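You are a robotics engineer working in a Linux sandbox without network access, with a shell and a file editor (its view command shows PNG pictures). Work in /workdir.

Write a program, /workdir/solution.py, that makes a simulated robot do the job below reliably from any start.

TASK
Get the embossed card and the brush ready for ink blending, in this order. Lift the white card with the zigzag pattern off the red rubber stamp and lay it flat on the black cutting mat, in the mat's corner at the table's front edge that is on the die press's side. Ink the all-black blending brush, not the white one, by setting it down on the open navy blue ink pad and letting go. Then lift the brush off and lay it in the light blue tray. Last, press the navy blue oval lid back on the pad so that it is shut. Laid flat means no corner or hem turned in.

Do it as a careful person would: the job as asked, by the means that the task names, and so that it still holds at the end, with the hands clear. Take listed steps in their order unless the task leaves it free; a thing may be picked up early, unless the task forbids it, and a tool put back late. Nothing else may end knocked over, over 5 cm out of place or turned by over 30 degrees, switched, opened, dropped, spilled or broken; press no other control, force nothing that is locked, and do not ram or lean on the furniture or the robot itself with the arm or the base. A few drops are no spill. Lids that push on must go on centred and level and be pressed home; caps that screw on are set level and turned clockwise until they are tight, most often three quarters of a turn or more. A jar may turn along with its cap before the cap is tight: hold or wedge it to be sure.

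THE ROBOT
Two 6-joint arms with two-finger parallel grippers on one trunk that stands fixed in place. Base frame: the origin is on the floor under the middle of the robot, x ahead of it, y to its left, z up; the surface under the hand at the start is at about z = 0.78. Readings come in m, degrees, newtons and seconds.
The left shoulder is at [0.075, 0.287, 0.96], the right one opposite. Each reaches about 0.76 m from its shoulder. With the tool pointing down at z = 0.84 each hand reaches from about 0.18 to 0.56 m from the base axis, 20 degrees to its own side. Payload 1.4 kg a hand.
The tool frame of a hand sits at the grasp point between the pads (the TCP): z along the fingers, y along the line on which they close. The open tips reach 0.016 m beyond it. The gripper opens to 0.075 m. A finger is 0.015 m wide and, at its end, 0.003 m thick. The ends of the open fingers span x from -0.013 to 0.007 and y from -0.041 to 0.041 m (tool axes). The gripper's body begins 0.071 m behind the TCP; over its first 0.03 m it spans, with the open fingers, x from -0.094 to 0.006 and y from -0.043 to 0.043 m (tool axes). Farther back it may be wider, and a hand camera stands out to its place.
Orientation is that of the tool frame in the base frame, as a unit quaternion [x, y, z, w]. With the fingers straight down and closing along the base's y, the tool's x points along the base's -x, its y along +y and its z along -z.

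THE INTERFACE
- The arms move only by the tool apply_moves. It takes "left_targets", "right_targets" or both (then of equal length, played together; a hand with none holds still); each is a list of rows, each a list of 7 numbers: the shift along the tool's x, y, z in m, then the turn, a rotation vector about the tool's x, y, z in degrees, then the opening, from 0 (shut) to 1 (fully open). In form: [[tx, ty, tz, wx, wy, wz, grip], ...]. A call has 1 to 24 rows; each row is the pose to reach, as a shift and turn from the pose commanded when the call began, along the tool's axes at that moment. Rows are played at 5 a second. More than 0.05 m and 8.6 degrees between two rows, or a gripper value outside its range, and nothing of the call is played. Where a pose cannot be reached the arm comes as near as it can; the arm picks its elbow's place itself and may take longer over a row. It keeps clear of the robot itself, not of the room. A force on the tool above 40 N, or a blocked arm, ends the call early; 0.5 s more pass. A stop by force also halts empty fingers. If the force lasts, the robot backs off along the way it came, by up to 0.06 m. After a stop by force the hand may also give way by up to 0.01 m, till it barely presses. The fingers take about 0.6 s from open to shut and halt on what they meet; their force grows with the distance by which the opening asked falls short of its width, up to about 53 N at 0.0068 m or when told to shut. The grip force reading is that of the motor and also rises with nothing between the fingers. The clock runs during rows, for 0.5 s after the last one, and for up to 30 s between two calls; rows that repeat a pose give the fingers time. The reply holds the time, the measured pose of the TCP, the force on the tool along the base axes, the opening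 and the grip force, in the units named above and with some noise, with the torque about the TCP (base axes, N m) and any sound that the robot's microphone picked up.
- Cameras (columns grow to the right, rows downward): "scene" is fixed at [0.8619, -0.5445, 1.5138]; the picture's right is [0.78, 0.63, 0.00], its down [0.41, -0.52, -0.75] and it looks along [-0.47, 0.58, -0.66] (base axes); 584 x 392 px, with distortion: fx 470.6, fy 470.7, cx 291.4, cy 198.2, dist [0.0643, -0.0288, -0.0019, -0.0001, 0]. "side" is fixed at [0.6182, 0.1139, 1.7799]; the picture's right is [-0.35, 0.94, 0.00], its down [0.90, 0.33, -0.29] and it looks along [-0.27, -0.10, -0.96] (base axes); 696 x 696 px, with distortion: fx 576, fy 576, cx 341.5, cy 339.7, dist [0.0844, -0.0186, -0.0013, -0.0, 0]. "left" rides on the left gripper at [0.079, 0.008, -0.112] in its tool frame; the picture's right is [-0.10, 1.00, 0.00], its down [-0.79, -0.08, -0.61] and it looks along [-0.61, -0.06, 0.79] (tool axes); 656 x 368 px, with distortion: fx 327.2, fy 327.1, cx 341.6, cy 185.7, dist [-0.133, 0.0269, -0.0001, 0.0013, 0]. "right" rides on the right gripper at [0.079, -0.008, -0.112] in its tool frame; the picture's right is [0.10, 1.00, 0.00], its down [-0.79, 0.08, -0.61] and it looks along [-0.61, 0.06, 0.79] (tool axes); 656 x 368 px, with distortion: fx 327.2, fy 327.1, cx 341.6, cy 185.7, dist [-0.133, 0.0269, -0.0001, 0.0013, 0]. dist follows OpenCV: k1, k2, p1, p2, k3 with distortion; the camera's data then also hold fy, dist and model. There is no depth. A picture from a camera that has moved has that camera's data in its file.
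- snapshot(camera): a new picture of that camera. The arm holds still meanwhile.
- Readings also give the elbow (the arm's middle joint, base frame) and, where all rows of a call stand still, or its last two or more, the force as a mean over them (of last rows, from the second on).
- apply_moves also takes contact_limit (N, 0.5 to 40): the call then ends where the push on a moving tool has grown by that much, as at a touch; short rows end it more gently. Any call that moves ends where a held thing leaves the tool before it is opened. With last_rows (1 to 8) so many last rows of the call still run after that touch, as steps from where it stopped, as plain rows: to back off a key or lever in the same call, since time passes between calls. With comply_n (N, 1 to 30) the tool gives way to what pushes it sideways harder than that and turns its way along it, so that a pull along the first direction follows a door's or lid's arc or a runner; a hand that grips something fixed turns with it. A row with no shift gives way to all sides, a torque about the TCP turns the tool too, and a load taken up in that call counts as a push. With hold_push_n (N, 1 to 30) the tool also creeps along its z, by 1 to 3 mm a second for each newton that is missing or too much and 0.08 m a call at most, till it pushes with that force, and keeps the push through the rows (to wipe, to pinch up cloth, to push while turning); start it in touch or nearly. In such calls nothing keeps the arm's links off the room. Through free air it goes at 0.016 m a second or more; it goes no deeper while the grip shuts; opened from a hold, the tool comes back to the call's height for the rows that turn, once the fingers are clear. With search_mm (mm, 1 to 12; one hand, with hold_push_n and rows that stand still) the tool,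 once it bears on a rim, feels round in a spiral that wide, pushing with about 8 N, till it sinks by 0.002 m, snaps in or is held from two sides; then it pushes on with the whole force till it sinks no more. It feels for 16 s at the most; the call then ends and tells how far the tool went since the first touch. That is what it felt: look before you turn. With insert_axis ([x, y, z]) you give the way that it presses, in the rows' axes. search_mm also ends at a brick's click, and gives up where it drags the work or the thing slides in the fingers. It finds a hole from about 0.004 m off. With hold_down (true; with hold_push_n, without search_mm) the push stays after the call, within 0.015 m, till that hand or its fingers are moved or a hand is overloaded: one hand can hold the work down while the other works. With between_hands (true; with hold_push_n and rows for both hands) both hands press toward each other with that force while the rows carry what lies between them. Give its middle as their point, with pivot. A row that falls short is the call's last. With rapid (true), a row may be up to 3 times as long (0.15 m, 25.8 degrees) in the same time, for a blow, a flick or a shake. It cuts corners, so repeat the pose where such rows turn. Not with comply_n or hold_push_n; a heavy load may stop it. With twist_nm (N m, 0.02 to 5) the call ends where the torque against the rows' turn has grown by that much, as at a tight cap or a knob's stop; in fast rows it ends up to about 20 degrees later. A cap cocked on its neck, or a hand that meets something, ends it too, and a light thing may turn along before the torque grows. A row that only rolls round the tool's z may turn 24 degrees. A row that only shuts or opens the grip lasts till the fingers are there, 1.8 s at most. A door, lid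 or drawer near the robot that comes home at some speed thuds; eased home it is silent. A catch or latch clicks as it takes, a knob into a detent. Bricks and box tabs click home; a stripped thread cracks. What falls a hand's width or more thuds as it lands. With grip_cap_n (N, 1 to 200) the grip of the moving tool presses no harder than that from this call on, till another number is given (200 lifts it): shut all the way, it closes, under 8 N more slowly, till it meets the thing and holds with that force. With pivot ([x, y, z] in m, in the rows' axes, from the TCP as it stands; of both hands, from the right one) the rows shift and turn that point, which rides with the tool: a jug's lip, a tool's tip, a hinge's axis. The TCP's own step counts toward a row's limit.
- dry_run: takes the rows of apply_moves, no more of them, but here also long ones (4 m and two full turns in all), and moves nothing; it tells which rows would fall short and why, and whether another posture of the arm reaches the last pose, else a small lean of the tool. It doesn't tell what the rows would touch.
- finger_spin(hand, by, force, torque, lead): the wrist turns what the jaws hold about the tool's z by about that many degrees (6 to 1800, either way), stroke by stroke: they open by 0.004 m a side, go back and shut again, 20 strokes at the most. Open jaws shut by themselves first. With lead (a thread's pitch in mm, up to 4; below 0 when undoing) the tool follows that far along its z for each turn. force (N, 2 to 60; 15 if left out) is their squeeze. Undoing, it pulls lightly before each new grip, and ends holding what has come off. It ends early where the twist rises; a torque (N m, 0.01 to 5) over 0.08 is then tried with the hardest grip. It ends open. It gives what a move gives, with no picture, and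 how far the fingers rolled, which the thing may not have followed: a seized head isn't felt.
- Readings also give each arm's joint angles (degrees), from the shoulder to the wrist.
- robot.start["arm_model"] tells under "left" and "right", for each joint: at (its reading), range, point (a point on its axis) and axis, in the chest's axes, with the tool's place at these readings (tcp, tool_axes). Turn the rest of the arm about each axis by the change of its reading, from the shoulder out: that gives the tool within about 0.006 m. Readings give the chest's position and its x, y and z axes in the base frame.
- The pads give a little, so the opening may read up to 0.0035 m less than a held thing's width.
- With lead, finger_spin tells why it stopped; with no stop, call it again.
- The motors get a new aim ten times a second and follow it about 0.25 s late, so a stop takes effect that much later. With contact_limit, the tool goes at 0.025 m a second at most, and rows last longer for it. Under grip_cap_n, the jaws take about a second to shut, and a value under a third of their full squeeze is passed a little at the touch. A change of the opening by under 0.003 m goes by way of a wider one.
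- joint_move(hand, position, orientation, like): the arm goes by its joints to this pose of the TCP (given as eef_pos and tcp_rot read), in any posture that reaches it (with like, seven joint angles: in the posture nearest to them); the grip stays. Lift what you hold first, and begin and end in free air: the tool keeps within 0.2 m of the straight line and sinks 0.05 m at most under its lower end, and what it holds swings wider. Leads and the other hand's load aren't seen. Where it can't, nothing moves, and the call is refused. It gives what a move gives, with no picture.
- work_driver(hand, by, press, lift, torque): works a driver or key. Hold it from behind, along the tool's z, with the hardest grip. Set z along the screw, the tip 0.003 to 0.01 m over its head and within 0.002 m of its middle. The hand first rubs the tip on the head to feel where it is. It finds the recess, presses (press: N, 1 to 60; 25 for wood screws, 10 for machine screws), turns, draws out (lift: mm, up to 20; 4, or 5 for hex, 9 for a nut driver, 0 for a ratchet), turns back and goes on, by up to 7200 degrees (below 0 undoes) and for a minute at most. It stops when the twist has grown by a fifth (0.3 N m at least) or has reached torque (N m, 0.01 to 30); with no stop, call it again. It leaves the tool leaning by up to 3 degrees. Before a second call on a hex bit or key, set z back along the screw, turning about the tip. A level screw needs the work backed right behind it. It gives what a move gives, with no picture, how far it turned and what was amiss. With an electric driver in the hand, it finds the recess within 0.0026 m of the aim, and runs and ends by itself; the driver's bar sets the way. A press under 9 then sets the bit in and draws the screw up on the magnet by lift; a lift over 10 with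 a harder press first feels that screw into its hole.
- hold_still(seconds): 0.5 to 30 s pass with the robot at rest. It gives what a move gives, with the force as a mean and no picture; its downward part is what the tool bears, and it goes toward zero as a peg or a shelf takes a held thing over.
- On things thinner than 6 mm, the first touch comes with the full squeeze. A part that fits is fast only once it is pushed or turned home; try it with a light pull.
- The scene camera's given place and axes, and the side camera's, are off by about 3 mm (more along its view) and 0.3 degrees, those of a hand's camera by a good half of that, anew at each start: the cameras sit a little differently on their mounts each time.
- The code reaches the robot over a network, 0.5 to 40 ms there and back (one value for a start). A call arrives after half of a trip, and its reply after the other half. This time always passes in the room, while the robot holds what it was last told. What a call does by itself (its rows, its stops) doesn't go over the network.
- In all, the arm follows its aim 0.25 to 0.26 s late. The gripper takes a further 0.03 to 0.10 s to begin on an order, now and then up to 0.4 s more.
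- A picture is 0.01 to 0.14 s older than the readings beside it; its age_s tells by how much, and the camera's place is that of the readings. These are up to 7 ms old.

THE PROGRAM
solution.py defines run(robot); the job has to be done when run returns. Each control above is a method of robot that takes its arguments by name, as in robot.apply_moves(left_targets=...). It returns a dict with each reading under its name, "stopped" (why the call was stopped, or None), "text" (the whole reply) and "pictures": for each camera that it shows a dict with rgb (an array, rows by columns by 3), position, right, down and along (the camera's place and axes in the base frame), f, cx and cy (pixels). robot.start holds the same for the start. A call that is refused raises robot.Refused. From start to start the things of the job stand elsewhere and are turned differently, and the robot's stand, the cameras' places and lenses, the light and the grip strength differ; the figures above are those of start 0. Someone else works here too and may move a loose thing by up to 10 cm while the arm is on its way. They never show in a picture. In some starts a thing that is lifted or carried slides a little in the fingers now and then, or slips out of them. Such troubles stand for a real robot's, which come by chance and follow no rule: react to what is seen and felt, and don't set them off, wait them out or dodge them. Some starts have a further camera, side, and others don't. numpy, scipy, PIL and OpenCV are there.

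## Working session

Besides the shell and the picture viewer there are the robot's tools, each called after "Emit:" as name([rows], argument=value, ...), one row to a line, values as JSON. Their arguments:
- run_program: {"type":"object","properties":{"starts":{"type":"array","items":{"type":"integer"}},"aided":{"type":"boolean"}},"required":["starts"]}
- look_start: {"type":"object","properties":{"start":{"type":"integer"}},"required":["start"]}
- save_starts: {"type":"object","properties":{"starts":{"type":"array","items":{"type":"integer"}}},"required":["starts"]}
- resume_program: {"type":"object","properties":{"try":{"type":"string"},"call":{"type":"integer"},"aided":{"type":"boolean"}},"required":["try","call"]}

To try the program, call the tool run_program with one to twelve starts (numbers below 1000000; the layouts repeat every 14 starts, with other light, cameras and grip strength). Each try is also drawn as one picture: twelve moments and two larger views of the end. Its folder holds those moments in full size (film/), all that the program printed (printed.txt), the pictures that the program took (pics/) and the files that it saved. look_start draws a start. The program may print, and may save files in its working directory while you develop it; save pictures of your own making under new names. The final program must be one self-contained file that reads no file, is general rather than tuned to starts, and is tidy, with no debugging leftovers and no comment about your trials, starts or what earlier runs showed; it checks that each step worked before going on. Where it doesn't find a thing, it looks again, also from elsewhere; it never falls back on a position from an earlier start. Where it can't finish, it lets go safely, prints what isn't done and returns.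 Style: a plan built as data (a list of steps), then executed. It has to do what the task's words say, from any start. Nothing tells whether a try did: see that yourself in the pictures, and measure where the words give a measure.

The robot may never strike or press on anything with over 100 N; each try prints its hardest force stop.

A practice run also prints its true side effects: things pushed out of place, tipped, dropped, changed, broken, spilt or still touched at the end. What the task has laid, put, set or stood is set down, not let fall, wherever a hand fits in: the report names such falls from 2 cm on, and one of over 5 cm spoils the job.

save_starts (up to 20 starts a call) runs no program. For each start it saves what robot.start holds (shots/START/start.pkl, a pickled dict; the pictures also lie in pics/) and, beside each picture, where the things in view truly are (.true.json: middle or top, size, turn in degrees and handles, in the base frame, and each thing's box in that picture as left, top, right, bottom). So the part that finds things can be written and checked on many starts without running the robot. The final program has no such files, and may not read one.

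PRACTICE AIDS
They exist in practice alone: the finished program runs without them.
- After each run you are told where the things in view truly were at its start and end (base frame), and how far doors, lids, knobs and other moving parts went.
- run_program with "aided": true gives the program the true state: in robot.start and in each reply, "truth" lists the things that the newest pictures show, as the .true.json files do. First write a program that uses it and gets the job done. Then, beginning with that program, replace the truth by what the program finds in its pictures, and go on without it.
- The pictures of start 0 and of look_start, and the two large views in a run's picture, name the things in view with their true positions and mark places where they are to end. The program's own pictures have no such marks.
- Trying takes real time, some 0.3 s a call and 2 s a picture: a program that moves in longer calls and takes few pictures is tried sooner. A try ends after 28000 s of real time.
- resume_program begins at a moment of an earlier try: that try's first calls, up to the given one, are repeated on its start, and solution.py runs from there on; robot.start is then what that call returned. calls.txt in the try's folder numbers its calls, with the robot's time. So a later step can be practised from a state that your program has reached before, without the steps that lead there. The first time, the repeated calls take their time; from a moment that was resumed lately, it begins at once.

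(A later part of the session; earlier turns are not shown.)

View /workdir/dev/t.png

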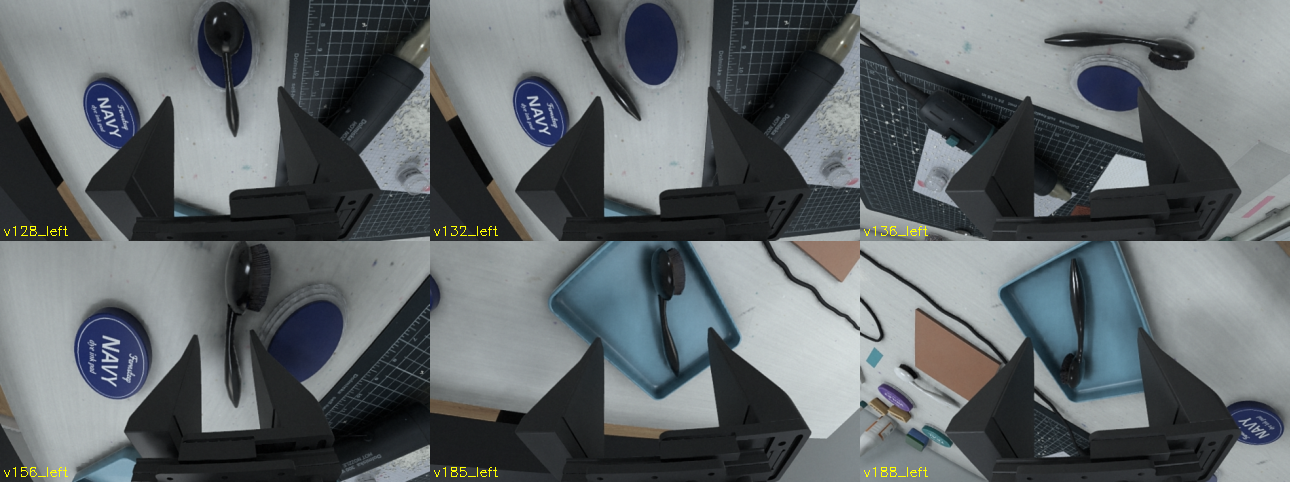

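```bash
cd /workdir; wc -l src/*; cat src/a_head.py src/b_view.py src/c_things.py
```

```text
  105 src/a_head.py
  154 src/b_view.py
  215 src/c_things.py
  387 src/d_arm.py
  177 src/e_bench.py
  200 src/f_card.py
  261 src/g_carry.py
   50 src/h_plan.py
   62 src/z_dbg.py
 1611 total
"""Lay the card in the mat's corner, ink the black brush, put it in the tray, shut the ink pad.

The fixed cameras give the rough layout. Each arm measures its own reading error against the
cutting mat's grid, and every grasp and placement is aimed and checked with the hand's camera.
Lengths are in metres and angles in radians, in the base frame, unless a name says otherwise.
"""
from dataclasses import dataclass
from functools import cached_property, lru_cache
from itertools import chain, combinations, islice, product
from typing import Callable, NamedTuple

import cv2
import numpy as np
from scipy import ndimage
from scipy.optimize import least_squares
from scipy.spatial.transform import Rotation

DEG = np.pi / 180

TABLE_Z = 0.78
MAT_Z = TABLE_Z + 0.002
MAT_SIZE = (0.470, 0.622)
GRID_PITCH = 0.0127
STAND_FRONT, STAND_TOP = 0.15, 0.893    # the slab that the robot's arms stand on

TRAVEL_Z = TABLE_Z + 0.115              # of the TCP, over everything on the table
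FULL_OPENING = 0.075
TIP = 0.016                             # how far the fingertips reach beyond the TCP
DOWN = np.diag([-1.0, 1.0, -1.0])       # fingers down, closing along the base's y


class StepFailed(Exception):
    """This attempt at a step did not work; the step may be tried again."""


class TargetUnseen(StepFailed):
    """With a thing in hand, the place where it is to go is not to be seen."""


# ---------------------------------------------------------------------------- geometry

def rot(vector):
    return cv2.Rodrigues(np.asarray(vector, float))[0]


def rot_z(angle):
    return rot([0, 0, angle])


def rotvec(matrix):
    return Rotation.from_matrix(matrix).as_rotvec()


def pose(turn=np.eye(3), place=(0, 0, 0)):
    T = np.eye(4)
    T[:3, :3], T[:3, 3] = turn, place
    return T


def shift(x=0.0, y=0.0, z=0.0):
    return pose(place=(x, y, z))


def flat(x, y, z, yaw):
    return pose(rot_z(yaw), (x, y, z))


def nudge(change):
    return pose(rot(change[3:]), change[:3])


def inverse(T):
    return pose(T[:3, :3].T, -T[:3, :3].T @ T[:3, 3])


def apply(T, points):
    return np.asarray(points, float) @ T[:3, :3].T + T[:3, 3]


def difference(A, B):
    """Shift and turn, along the base's axes, that take pose B to pose A."""
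    return np.r_[A[:3, 3] - B[:3, 3], rotvec(A[:3, :3] @ B[:3, :3].T)]


def between(A, B, part):
    step = difference(B, A) * part
    return pose(rot(step[3:]) @ A[:3, :3], A[:3, 3] + step[:3])


def yaw_of(T):
    return np.arctan2(T[1, 0], T[0, 0])


def wrap(value, period=2 * np.pi):
    return (value + period / 2) % period - period / 2


def apart(A, B):
    return np.linalg.norm(A[:2, 3] - B[:2, 3])


def box(xs, ys, zs):
    return np.array([[x, y, z] for x in xs for y in ys for z in zs], float)


# ---------------------------------------------------------------------------- pictures

class View:
    """A picture with its camera's pose, and a mask of the pixels that the robot leaves free."""

    def __init__(self, picture):
        self.rgb = np.ascontiguousarray(picture["rgb"])
        self.focal = picture["f"]
        self.matrix = np.array([[picture["f"], 0, picture["cx"]],
                                [0, picture.get("fy", picture["f"]), picture["cy"]], [0, 0, 1.0]])
        self.dist = np.array(picture.get("dist", np.zeros(5)), float)
        axes = np.array([picture["right"], picture["down"], picture["along"]]).T
        self.pose = pose(Rotation.from_matrix(axes).as_matrix(), picture["position"])
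        self.free = np.ones(self.rgb.shape[:2], bool)

    def project(self, points):
        local = apply(inverse(self.pose), points)
        depth = np.maximum(local[..., 2], 1e-3)
        x, y = local[..., 0] / depth, local[..., 1] / depth
        r = np.minimum(x * x + y * y, 2.5)
        k1, k2, p1, p2, k3 = self.dist
        gain = 1 + r * (k1 + r * (k2 + r * k3))
        bent = np.stack([x * gain + 2 * p1 * x * y + p2 * (r + 2 * x * x),
                         y * gain + 2 * p2 * x * y + p1 * (r + 2 * y * y)], -1)
        return np.clip(bent * np.diag(self.matrix)[:2] + self.matrix[:2, 2], -5000, 5000)

    def rays(self, pixels):
        pixels = np.asarray(pixels, float).reshape(-1, 1, 2)
        ideal = cv2.undistortPointsIter(pixels, self.matrix, self.dist, None, None, (3, 30, 1e-8))
        return np.c_[ideal.reshape(-1, 2), np.ones(len(pixels))]

    def sample(self, image, pixels):
        """An image's values at a 2-D array of pixels, and whether each of them shows the room."""
        pixels = np.asarray(pixels, np.float32)
        values = cv2.remap(image.astype(np.float32), pixels, None, cv2.INTER_LINEAR,
                           borderMode=cv2.BORDER_REPLICATE)
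        return values, cv2.remap(self.free.astype(np.uint8), pixels, None, cv2.INTER_NEAREST) > 0

    @cached_property
    def balanced(self):
        """The colours as shares of the table's white, which takes out exposure and cast."""
        rows, columns = (6 * index for index in np.nonzero(self.free[::6, ::6]))
        white = np.percentile(self.rgb, 90, axis=(0, 1))
        if len(rows):
            spots = on_level(self.pose, self.rays(np.c_[columns, rows]), TABLE_Z)
            table = self.rgb[rows, columns][(spots[:, 0] > STAND_FRONT) & (np.hypot(*spots.T) < 0.95)]
            if len(table) > 50:
                light = table.mean(1)
                white = np.median(table[light >= 0.7 * np.percentile(light, 97)], axis=0)
        return cv2.GaussianBlur((self.rgb / np.maximum(white, 1)).astype(np.float32), (0, 0), 0.7)

    @cached_property
    def hsv(self):
        return cv2.split(cv2.cvtColor(self.balanced, cv2.COLOR_RGB2HSV))

    def hide(self, solids=(), balls=(), margin=1):
        """Mark convex solids and (centre, radius) balls as standing in front of the room."""
        hidden = np.zeros(self.free.shape, np.uint8)
        for corners in solids:
            cv2.fillConvexPoly(hidden, cv2.convexHull(self.project(corners).astype(np.int32)), 1)
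        for centre, radius in balls:
            x, y, depth = apply(inverse(self.pose), centre)
            if depth > 0.03 and np.hypot(x, y) < 1.55 * depth:
                u, v = self.project(centre)
                cv2.circle(hidden, (int(u), int(v)), int(radius * self.focal / depth), 1, -1)
        self.free &= cv2.dilate(hidden, np.ones((2 * margin + 1,) * 2, np.uint8)) == 0


def on_level(camera, rays, z):
    """Where rays of a camera with this pose meet the level z."""
    way = rays @ camera[:3, :3].T
    return camera[:2, 3] + way[:, :2] * ((z - camera[2, 3]) / np.minimum(way[:, 2], -1e-3))[:, None]


def bright_lines(view):
    """Rays to points on thin bright lines, and to points one pixel farther along those lines."""
    grey = view.rgb.astype(np.float32).mean(2)
    smooth, gx, gy, xx, xy, yy = (ndimage.gaussian_filter(grey, 1.1, order=order) for order in
                                  ((0, 0), (0, 1), (1, 0), (0, 2), (1, 1), (2, 0)))
    spread = np.hypot((xx - yy) / 2, xy)
    across, along = (xx + yy) / 2 - spread, (xx + yy) / 2 + spread
    angle = 0.5 * np.arctan2(2 * xy, xx - yy)
    offset = (gx * np.sin(angle) - gy * np.cos(angle)) / np.minimum(across, -1e-6)
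    ground = cv2.morphologyEx(smooth, cv2.MORPH_OPEN, np.ones((9, 9), np.uint8))
    crest = (ndimage.binary_erosion(view.free, iterations=3) & (np.abs(offset) < 0.6)
             & (-across > np.maximum(1.2, 0.025 * ground)) & (np.abs(along) < -0.5 * across))
    rows, columns = np.nonzero(crest)
    if not len(rows):
        return np.zeros((0, 3)), np.zeros((0, 3))
    cos, sin, offset = np.cos(angle[crest]), np.sin(angle[crest]), offset[crest]
    pixels = np.c_[columns - offset * sin, rows + offset * cos]
    return view.rays(pixels), view.rays(pixels + np.c_[cos, sin])


def locate_on_grid(view, mat):
    """The camera's pose in the mat's frame, up to whole squares, and its covariance; or None."""
    guess = inverse(mat) @ view.pose
    rays, ahead = bright_lines(view)
    spots = on_level(guess, rays, 0)
    pixel = (((spots - guess[:2, 3]) ** 2).sum(1) + guess[2, 3] ** 2) / guess[2, 3] / view.focal
    keep = (pixel < 0.0028) & (np.abs(spots) < np.array(MAT_SIZE) / 2).all(1)
    if keep.sum() < 600:
        return None
    rays, spots, pixel = rays[keep], spots[keep], pixel[keep]
    run = on_level(guess, ahead[keep], 0) - spots
    angle = np.arctan2(run[:, 1], run[:, 0])
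    square = np.exp(4j * angle)
    prior = np.array([0.05, 0.05, 0.02, 0.1, 0.1, 0.1]) ** -2

    def grow(seed):
        reach = np.linalg.norm(spots - seed, axis=1)
        yaw = np.angle(square[reach < 0.03].sum()) / 4
        family = (np.abs(np.cos(angle - yaw)) > np.sqrt(0.5)).astype(int)
        first = shift(*seed) @ pose(rot_z(-yaw)) @ shift(*-seed) @ guess
        place = np.zeros(len(rays))
        for f in (0, 1):
            waves = np.array([[m * np.cos(a), m * np.sin(a)] for m in np.linspace(0.8, 1.25, 16)
                              for a in yaw + (90 * f + np.arange(-8, 9, 2)) * DEG])
            near = spots[(reach < 0.03) & (family == f)] - seed
            echo = np.exp(2j * np.pi / GRID_PITCH * near @ waves.T).sum(0)
            best = np.abs(echo).argmax()
            phase = np.angle(echo[best]) * GRID_PITCH / (2 * np.pi)
            place[family == f] = ((spots[family == f] - seed) @ waves[best]
                                  + seed[f] - wrap(seed[f] + phase, GRID_PITCH))

        def camera(x):
            return pose(rot(x[3:]) @ first[:3, :3], first[:3, 3] + x[:3])

        def places(x):
            return on_level(camera(x), rays, 0)[np.arange(len(rays)), family]

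        x = np.zeros(6)
        for radius in (0.03, 0.03, 0.04, 0.05, 0.06, 0.08, 0.1, 0.12, 0.15, 0.2, 0.3, 0.5, 0.5):
            miss = wrap(place, GRID_PITCH)
            weight = ((reach < radius) * (np.cos(4 * (angle - yaw)) > 0.4)
                      / (1 + (miss / 0.0008) ** 2) ** 2 / pixel ** 2)
            for _ in range(2):
                now = places(x)
                slope = np.stack([(places(x + e) - now) / 1e-5 for e in np.eye(6) * 1e-5], 1)
                normal = slope.T @ (slope * weight[:, None]) + np.diag(prior)
                x = x + np.linalg.solve(normal, slope.T @ (weight * (place - miss - now)) - prior * x)
            place = places(x)
        on_line = np.cos(2 * np.pi * place / GRID_PITCH)
        quality = min(on_line[family == f].sum() / ((family == f).sum() + 50) for f in (0, 1))
        sane = abs(x[2]) < 0.05 and np.abs(x[3:]).max() < 14 * DEG and abs(yaw) < 16 * DEG
        return quality * sane, camera(x), np.linalg.inv(normal)

    seeds = spots[::len(spots) // 60]
    votes = [abs((square * np.sqrt(pixel))[np.linalg.norm(spots - s, axis=1) < 0.03].sum())
             for s in seeds]
    quality, camera, covariance = max(map(grow, seeds[np.argsort(votes)[-4:]]), key=lambda g: g[0])
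    return (camera, covariance) if quality > 0.4 else None


# ---------------------------------------------------------------------------- the things

def ramp(value, zero, one):
    return np.clip((value - zero) / (one - zero), 0, 1)


def tinted(hue, pale, rich, brightest=9.0):
    """A colour test: how well hue, saturation and value fit, from 0 to 1."""
    return lambda h, s, v: (ramp(np.abs(wrap(h - hue, 360)), 20, 11) * ramp(s, pale, rich)
                            * ramp(v * s, 0.04, 0.08) * ramp(v, brightest + 0.15, brightest))


def grey(darkest, brightest):
    return lambda h, s, v: (ramp(v, darkest - 0.12, darkest) * ramp(v, brightest + 0.15, brightest)
                            * ramp(v * s, 0.11 + 0.1 * v, 0.06 + 0.1 * v))


def oval(length, width, z, x=0.0, count=72):
    angle = np.linspace(0, 2 * np.pi, count, endpoint=False)
    return np.c_[x + length / 2 * np.cos(angle), width / 2 * np.sin(angle), np.full(count, z)]


def slab(length, width, height, corner):
    rim = oval(2 * corner, 2 * corner, 0, count=16)
    inner = np.array([length, width]) / 2 - corner
    return np.vstack([rim + c for c in box((-inner[0], inner[0]), (-inner[1], inner[1]), (0, height))])


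def brush_solids():
    spine = [(-77.5, 7.6, 3), (-66.7, 9.2, 9), (-56.7, 11, 12.6), (-44.7, 12.6, 14.3), (-33.7, 14.5, 14.2),
             (-21.7, 16.3, 12), (-9.7, 17.7, 8.5), (2.3, 18.5, 6.4), (16.3, 19, 6), (34.3, 18, 7.3)]
    ribs = [oval(girth, girth, x, count=16)[:, [2, 0, 1]] + [0, 0, z] for x, z, girth in np.array(spine) / 1000]
    head = [oval(0.0485 * size, 0.0346 * size, z, BRUSH_HEAD, 36)
            for z, size in ((0, 0.89), (0.0138, 1), (0.0186, 0.88), (0.0224, 0.6), (0.0245, 0.2))]
    return [np.vstack(head)] + [np.vstack(pair) for pair in zip(ribs, ribs[1:])]


@dataclass(eq=False)
class Thing:
    """How a thing looks. Its frame lies in the middle of its foot, with x along its length."""
    name: str
    solids: list            # convex clouds of points
    colour: Callable
    contrast: tuple         # weights of log red, green and blue: the sum drops by 1 at a clear outline
    grain: float            # the step of a search for it
    enough: float = 0.65    # the share of its outline in sight that has to match
    least_seen: float = 0.7     # the share of it that a search has to have in sight
    period: float = np.pi   # it looks the same after this turn
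    ceiling: float = np.inf
    is_line: bool = False

    def placed(self, T):
        return [apply(T, solid) for solid in self.solids]

    def level(self, view):
        return np.minimum(np.log(view.balanced + 0.03) @ np.float32(self.contrast), self.ceiling)


CARD_SIZE = np.array([0.140, 0.108])
STAMP_SIZE, STAMP_Z = 0.152, MAT_Z + 0.006
BRUSH_HEAD, BRUSH_HEEL = 0.0535, 0.033      # the middle and the rear end of the bristles
FELT_SIZE, FELT_HEIGHT = np.array([0.0844, 0.0534]), 0.014
ON_ITS_HEEL = pose(rot([0, -8.5 * DEG, 0])) @ shift(-BRUSH_HEEL)      # as the brush leans on the pad
LID_HEIGHT, LID_SEAT = 0.012, 0.008         # the seat is the height of its foot when loose on the pad
TRAY_INSIDE, TRAY_FLOOR = np.array([0.170, 0.125]), 0.003

NAVY, GREEN = tinted(230, 0.06, 0.14), tinted(160, 0.12, 0.2)
MAT = Thing("cutting mat", [slab(*MAT_SIZE, 0.002, 0.012)], grey(0, 0.7), (-1.2, -1.2, 0), 0.008,
            enough=0.55, least_seen=0.33)
STAMP = Thing("rubber stamp", [slab(STAMP_SIZE, STAMP_SIZE, 0.006, 0.002)], tinted(12, 0.15, 0.3, 0.62),
              (2.5, -1.25, -1.25), 0.004, enough=0.3, least_seen=0.5, period=np.pi / 2)
CARD = Thing("card", [slab(*CARD_SIZE, 0.001, 0.0005)], grey(0.5, 9), (0, 1, 1), 0.003,
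             enough=0.6, least_seen=0.55)
BRUSH = Thing("black brush", brush_solids(), grey(0, 0.4), (0.3, 0.3, -2.4), 0.0025, period=2 * np.pi)
PAD = Thing("ink pad", [np.vstack([oval(*FELT_SIZE, z) for z in (0.0103, FELT_HEIGHT)])],
            tinted(230, 0.12, 0.25), (-1.8, -1.8, 2.4), 0.0025, enough=0.75)
LID = Thing("lid", [np.vstack([oval(0.0977, 0.0673, z) for z in (0, LID_HEIGHT)])],
            NAVY, (-2.7, -2.7, 4.4), 0.003)
LID_RING = Thing("lid's white ring", [oval(0.0908, 0.0598, LID_HEIGHT)], NAVY, (3, 3, 0), 0, is_line=True)
TRAY = Thing("tray", [slab(0.179, 0.134, 0.020, 0.012)], tinted(199, 0.08, 0.18), (-5, 0, 5), 0.007,
             enough=0.48, least_seen=0.5, ceiling=1.2)

UNSEEN = 0.3        # what a hidden stretch of an outline counts for in a search

# How far a fit may take a pose, along and about the thing's own axes.
ON_LEVEL = np.array([0.02, 0.02, 0.0015, 1e-5, 1e-5, 0.3])
IN_HAND = np.array([0.006, 0.002, 0.002, 0.01, 0.04, 0.1])


def outline(project, thing, T, most=300):
    """Points of the thing, in its own frame, on its projected outline, and the outward normals."""
    hulls = []
    for solid in thing.solids:
        pixels = project(apply(T, solid)).astype(np.float32)
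        order = cv2.convexHull(pixels, returnPoints=False)[:, 0]
        order = np.r_[order, order[0]]
        hulls.append((solid[order], pixels[order]))
    points, normals = [], []
    for corners, pixels in hulls:
        run = np.diff(pixels, axis=0)
        lengths = np.linalg.norm(run, axis=1) + 1e-6
        ends = np.r_[0, np.cumsum(lengths)]
        for along in np.arange(1.5, ends[-1] - 0.1, max(3, ends[-1] / most)):
            i = np.searchsorted(ends, along) - 1
            part, normal = (along - ends[i]) / lengths[i], np.array([run[i, 1], -run[i, 0]]) / lengths[i]
            outside = tuple((pixels[i] + part * run[i] + normal).tolist())
            if all(cv2.pointPolygonTest(other, outside, False) < 0 for _, other in hulls):
                points.append(corners[i] + part * (corners[i + 1] - corners[i]))
                normals.append(normal)
    return np.reshape(points, (-1, 3)), np.reshape(normals, (-1, 2))


def edge_maps(views, thing, spots):
    """For 16 outward directions, how much each spot of a level looks like the thing's outline."""
    found, seen = np.zeros((2, 16, *spots.shape[:2]), np.float32)
    for view in views:
        pixels, way = view.project(spots), view.pose[:3, 3] - spots
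        like, free = view.sample(thing.colour(*view.hsv), pixels)
        level = view.sample(thing.level(view), pixels)[0]
        steep = ramp(way[..., 2] / np.linalg.norm(way, axis=2), 0.2, 0.4)
        layers = np.dstack([like, level, free * steep * (spots[..., 0] > STAND_FRONT)]).astype(np.float32)
        for k, (x, y, _) in enumerate(oval(2, 2, 0, count=16)):
            inner, outer, beyond = (cv2.warpAffine(layers, np.float32([[1, 0, cells * x], [0, 1, cells * y]]),
                                                   spots.shape[1::-1]) for cells in (1.6, -1.6, -2.6))
            weight = np.minimum(inner[..., 2], beyond[..., 2])
            drop = inner[..., 1] - np.maximum(outer[..., 1], beyond[..., 1])
            found[k] += weight * inner[..., 0] * ramp(drop, 0.3, 1)
            seen[k] += weight
    return (found + UNSEEN * np.maximum(1 - seen, 0)) / np.maximum(seen, 1)


def search(views, thing, around, reach):
    """The pose that best fits the pictures, within reach of a level frame, and a score up to 1."""
    step = thing.grain
    points, normals = outline(lambda p: p[:, :2] / 0.0015, thing, np.eye(4), most=64)
    half = int(np.hypot(*points[:, :2].T).max() / step) + 2
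    xs, ys = (step * np.arange(-int(r / step) - half, int(r / step) + half + 1)
              for r in np.broadcast_to(reach, 2))
    height = np.vstack(thing.solids)[:, 2].mean()
    maps = edge_maps(views, thing, apply(around, np.stack(np.meshgrid(xs, ys, height), -1)[:, :, 0]))
    best = (None, -1)
    for yaw in np.linspace(0, thing.period, int(thing.period * half / 1.5), endpoint=False):
        cells = np.round((points @ rot_z(yaw).T)[:, :2] / step).astype(int) + half
        ways = np.round((np.arctan2(normals[:, 1], normals[:, 0]) + yaw) * 8 / np.pi).astype(int) % 16
        score = np.zeros((len(ys) - 2 * half, len(xs) - 2 * half), np.float32)
        for way, (column, row) in zip(ways, cells):
            score += maps[way, row:row + score.shape[0], column:column + score.shape[1]]
        score = cv2.GaussianBlur(score, (3, 3), 0.5) / len(points)
        row, column = np.unravel_index(score.argmax(), score.shape)
        if score[row, column] > best[1]:
            best = around @ flat(xs[column + half], ys[row + half], 0, yaw), float(score[row, column])
    return best


def edges(view, thing, T, reach):
    """Look across the expected outline for the real one, up to so many pixels away.

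    Gives the matched points, their normals, the pixels found, and the counts of the outline's
    points that are in sight and in all.
    """
    points, normals = outline(view.project, thing, T)
    if not len(points):
        return points, normals, normals, 0, 1
    clear = int(np.clip(0.012 * view.focal / np.linalg.norm((view.pose - T)[:3, 3]), 6, 30))
    clear = 6 if thing.is_line else clear       # half pixels outside in which the drop must last
    steps = 0.5 * np.arange(-2 * reach - 6, 2 * reach + clear + 1)
    lines = view.project(apply(T, points))[:, None] + normals[:, None] * steps[:, None]
    like, free = view.sample(thing.colour(*view.hsv), lines)
    colours, level = (view.sample(image, lines)[0] for image in (view.balanced, thing.level(view)))
    at = np.arange(4 * reach + 1) + 6
    outside = np.where(free, level, -np.inf)[:, at[:, None] + np.arange(6, clear + 1)].max(2)
    if thing.is_line:
        strength = -ndimage.gaussian_filter1d(colours.mean(2), 1.8, axis=1, order=2)
        drop = level[:, at] - np.maximum(level[:, at - 6], outside)
    else:
        strength = np.linalg.norm(ndimage.gaussian_filter1d(colours, 1.8, axis=1, order=1), axis=2)
        drop = level[:, at - 6] - outside
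    both_free = free[:, at - 6] & free[:, at + 6]
    fitting = like[:, at - 6] * ramp(drop, 0.3, 1) * both_free
    rows, best = np.arange(len(points)), (strength[:, at] * fitting).argmax(1)
    before, peak, after = (strength[rows, at[best] + i] for i in (-1, 0, 1))
    fine = np.clip((after - before) / np.maximum(4 * peak - 2 * before - 2 * after, 1e-9), -1, 1)
    found = lines[rows, at[best]] + 0.5 * fine[:, None] * normals
    in_sight = both_free[:, 2 * reach]
    good = in_sight & (fitting[rows, best] > 0.25)
    return points[good], normals[good], found[good], in_sight.sum(), len(points)


class Sighting(NamedTuple):
    pose: np.ndarray
    matched: float      # the share of the outline in sight that fits
    in_sight: float     # the share of the outline that is in sight


def fit(views, thing, T, freedom=ON_LEVEL, reaches=(14, 8, 4)):
    """Draw a pose onto the outline seen."""
    change = np.zeros(6)
    for reach in reaches:
        matches = [edges(view, thing, T @ nudge(change), reach) for view in views]

        def misses(x):
            return np.concatenate([((view.project(apply(T @ nudge(x), points)) - found) * normals).sum(1)
                                   for view, (points, normals, found, _, _) in zip(views, matches)])

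        for scale in np.geomspace(reach / 2, 0.8, 6):
            miss = misses(change)
            slope = np.stack([(misses(change + e) - miss) / 1e-5 for e in np.eye(6) * 1e-5], 1)
            weighted = slope * (0.3 / (1 + (miss / scale) ** 2))[:, None]
            change = change - np.linalg.solve(weighted.T @ slope + np.diag(freedom ** -2),
                                              weighted.T @ miss + change * freedom ** -2)
    in_sight = sum(m[3] for m in matches)
    matched = (np.abs(misses(change)) < 2).sum()
    return Sighting(T @ nudge(change), matched / (in_sight + 5), max(m[3] / m[4] for m in matches))
```

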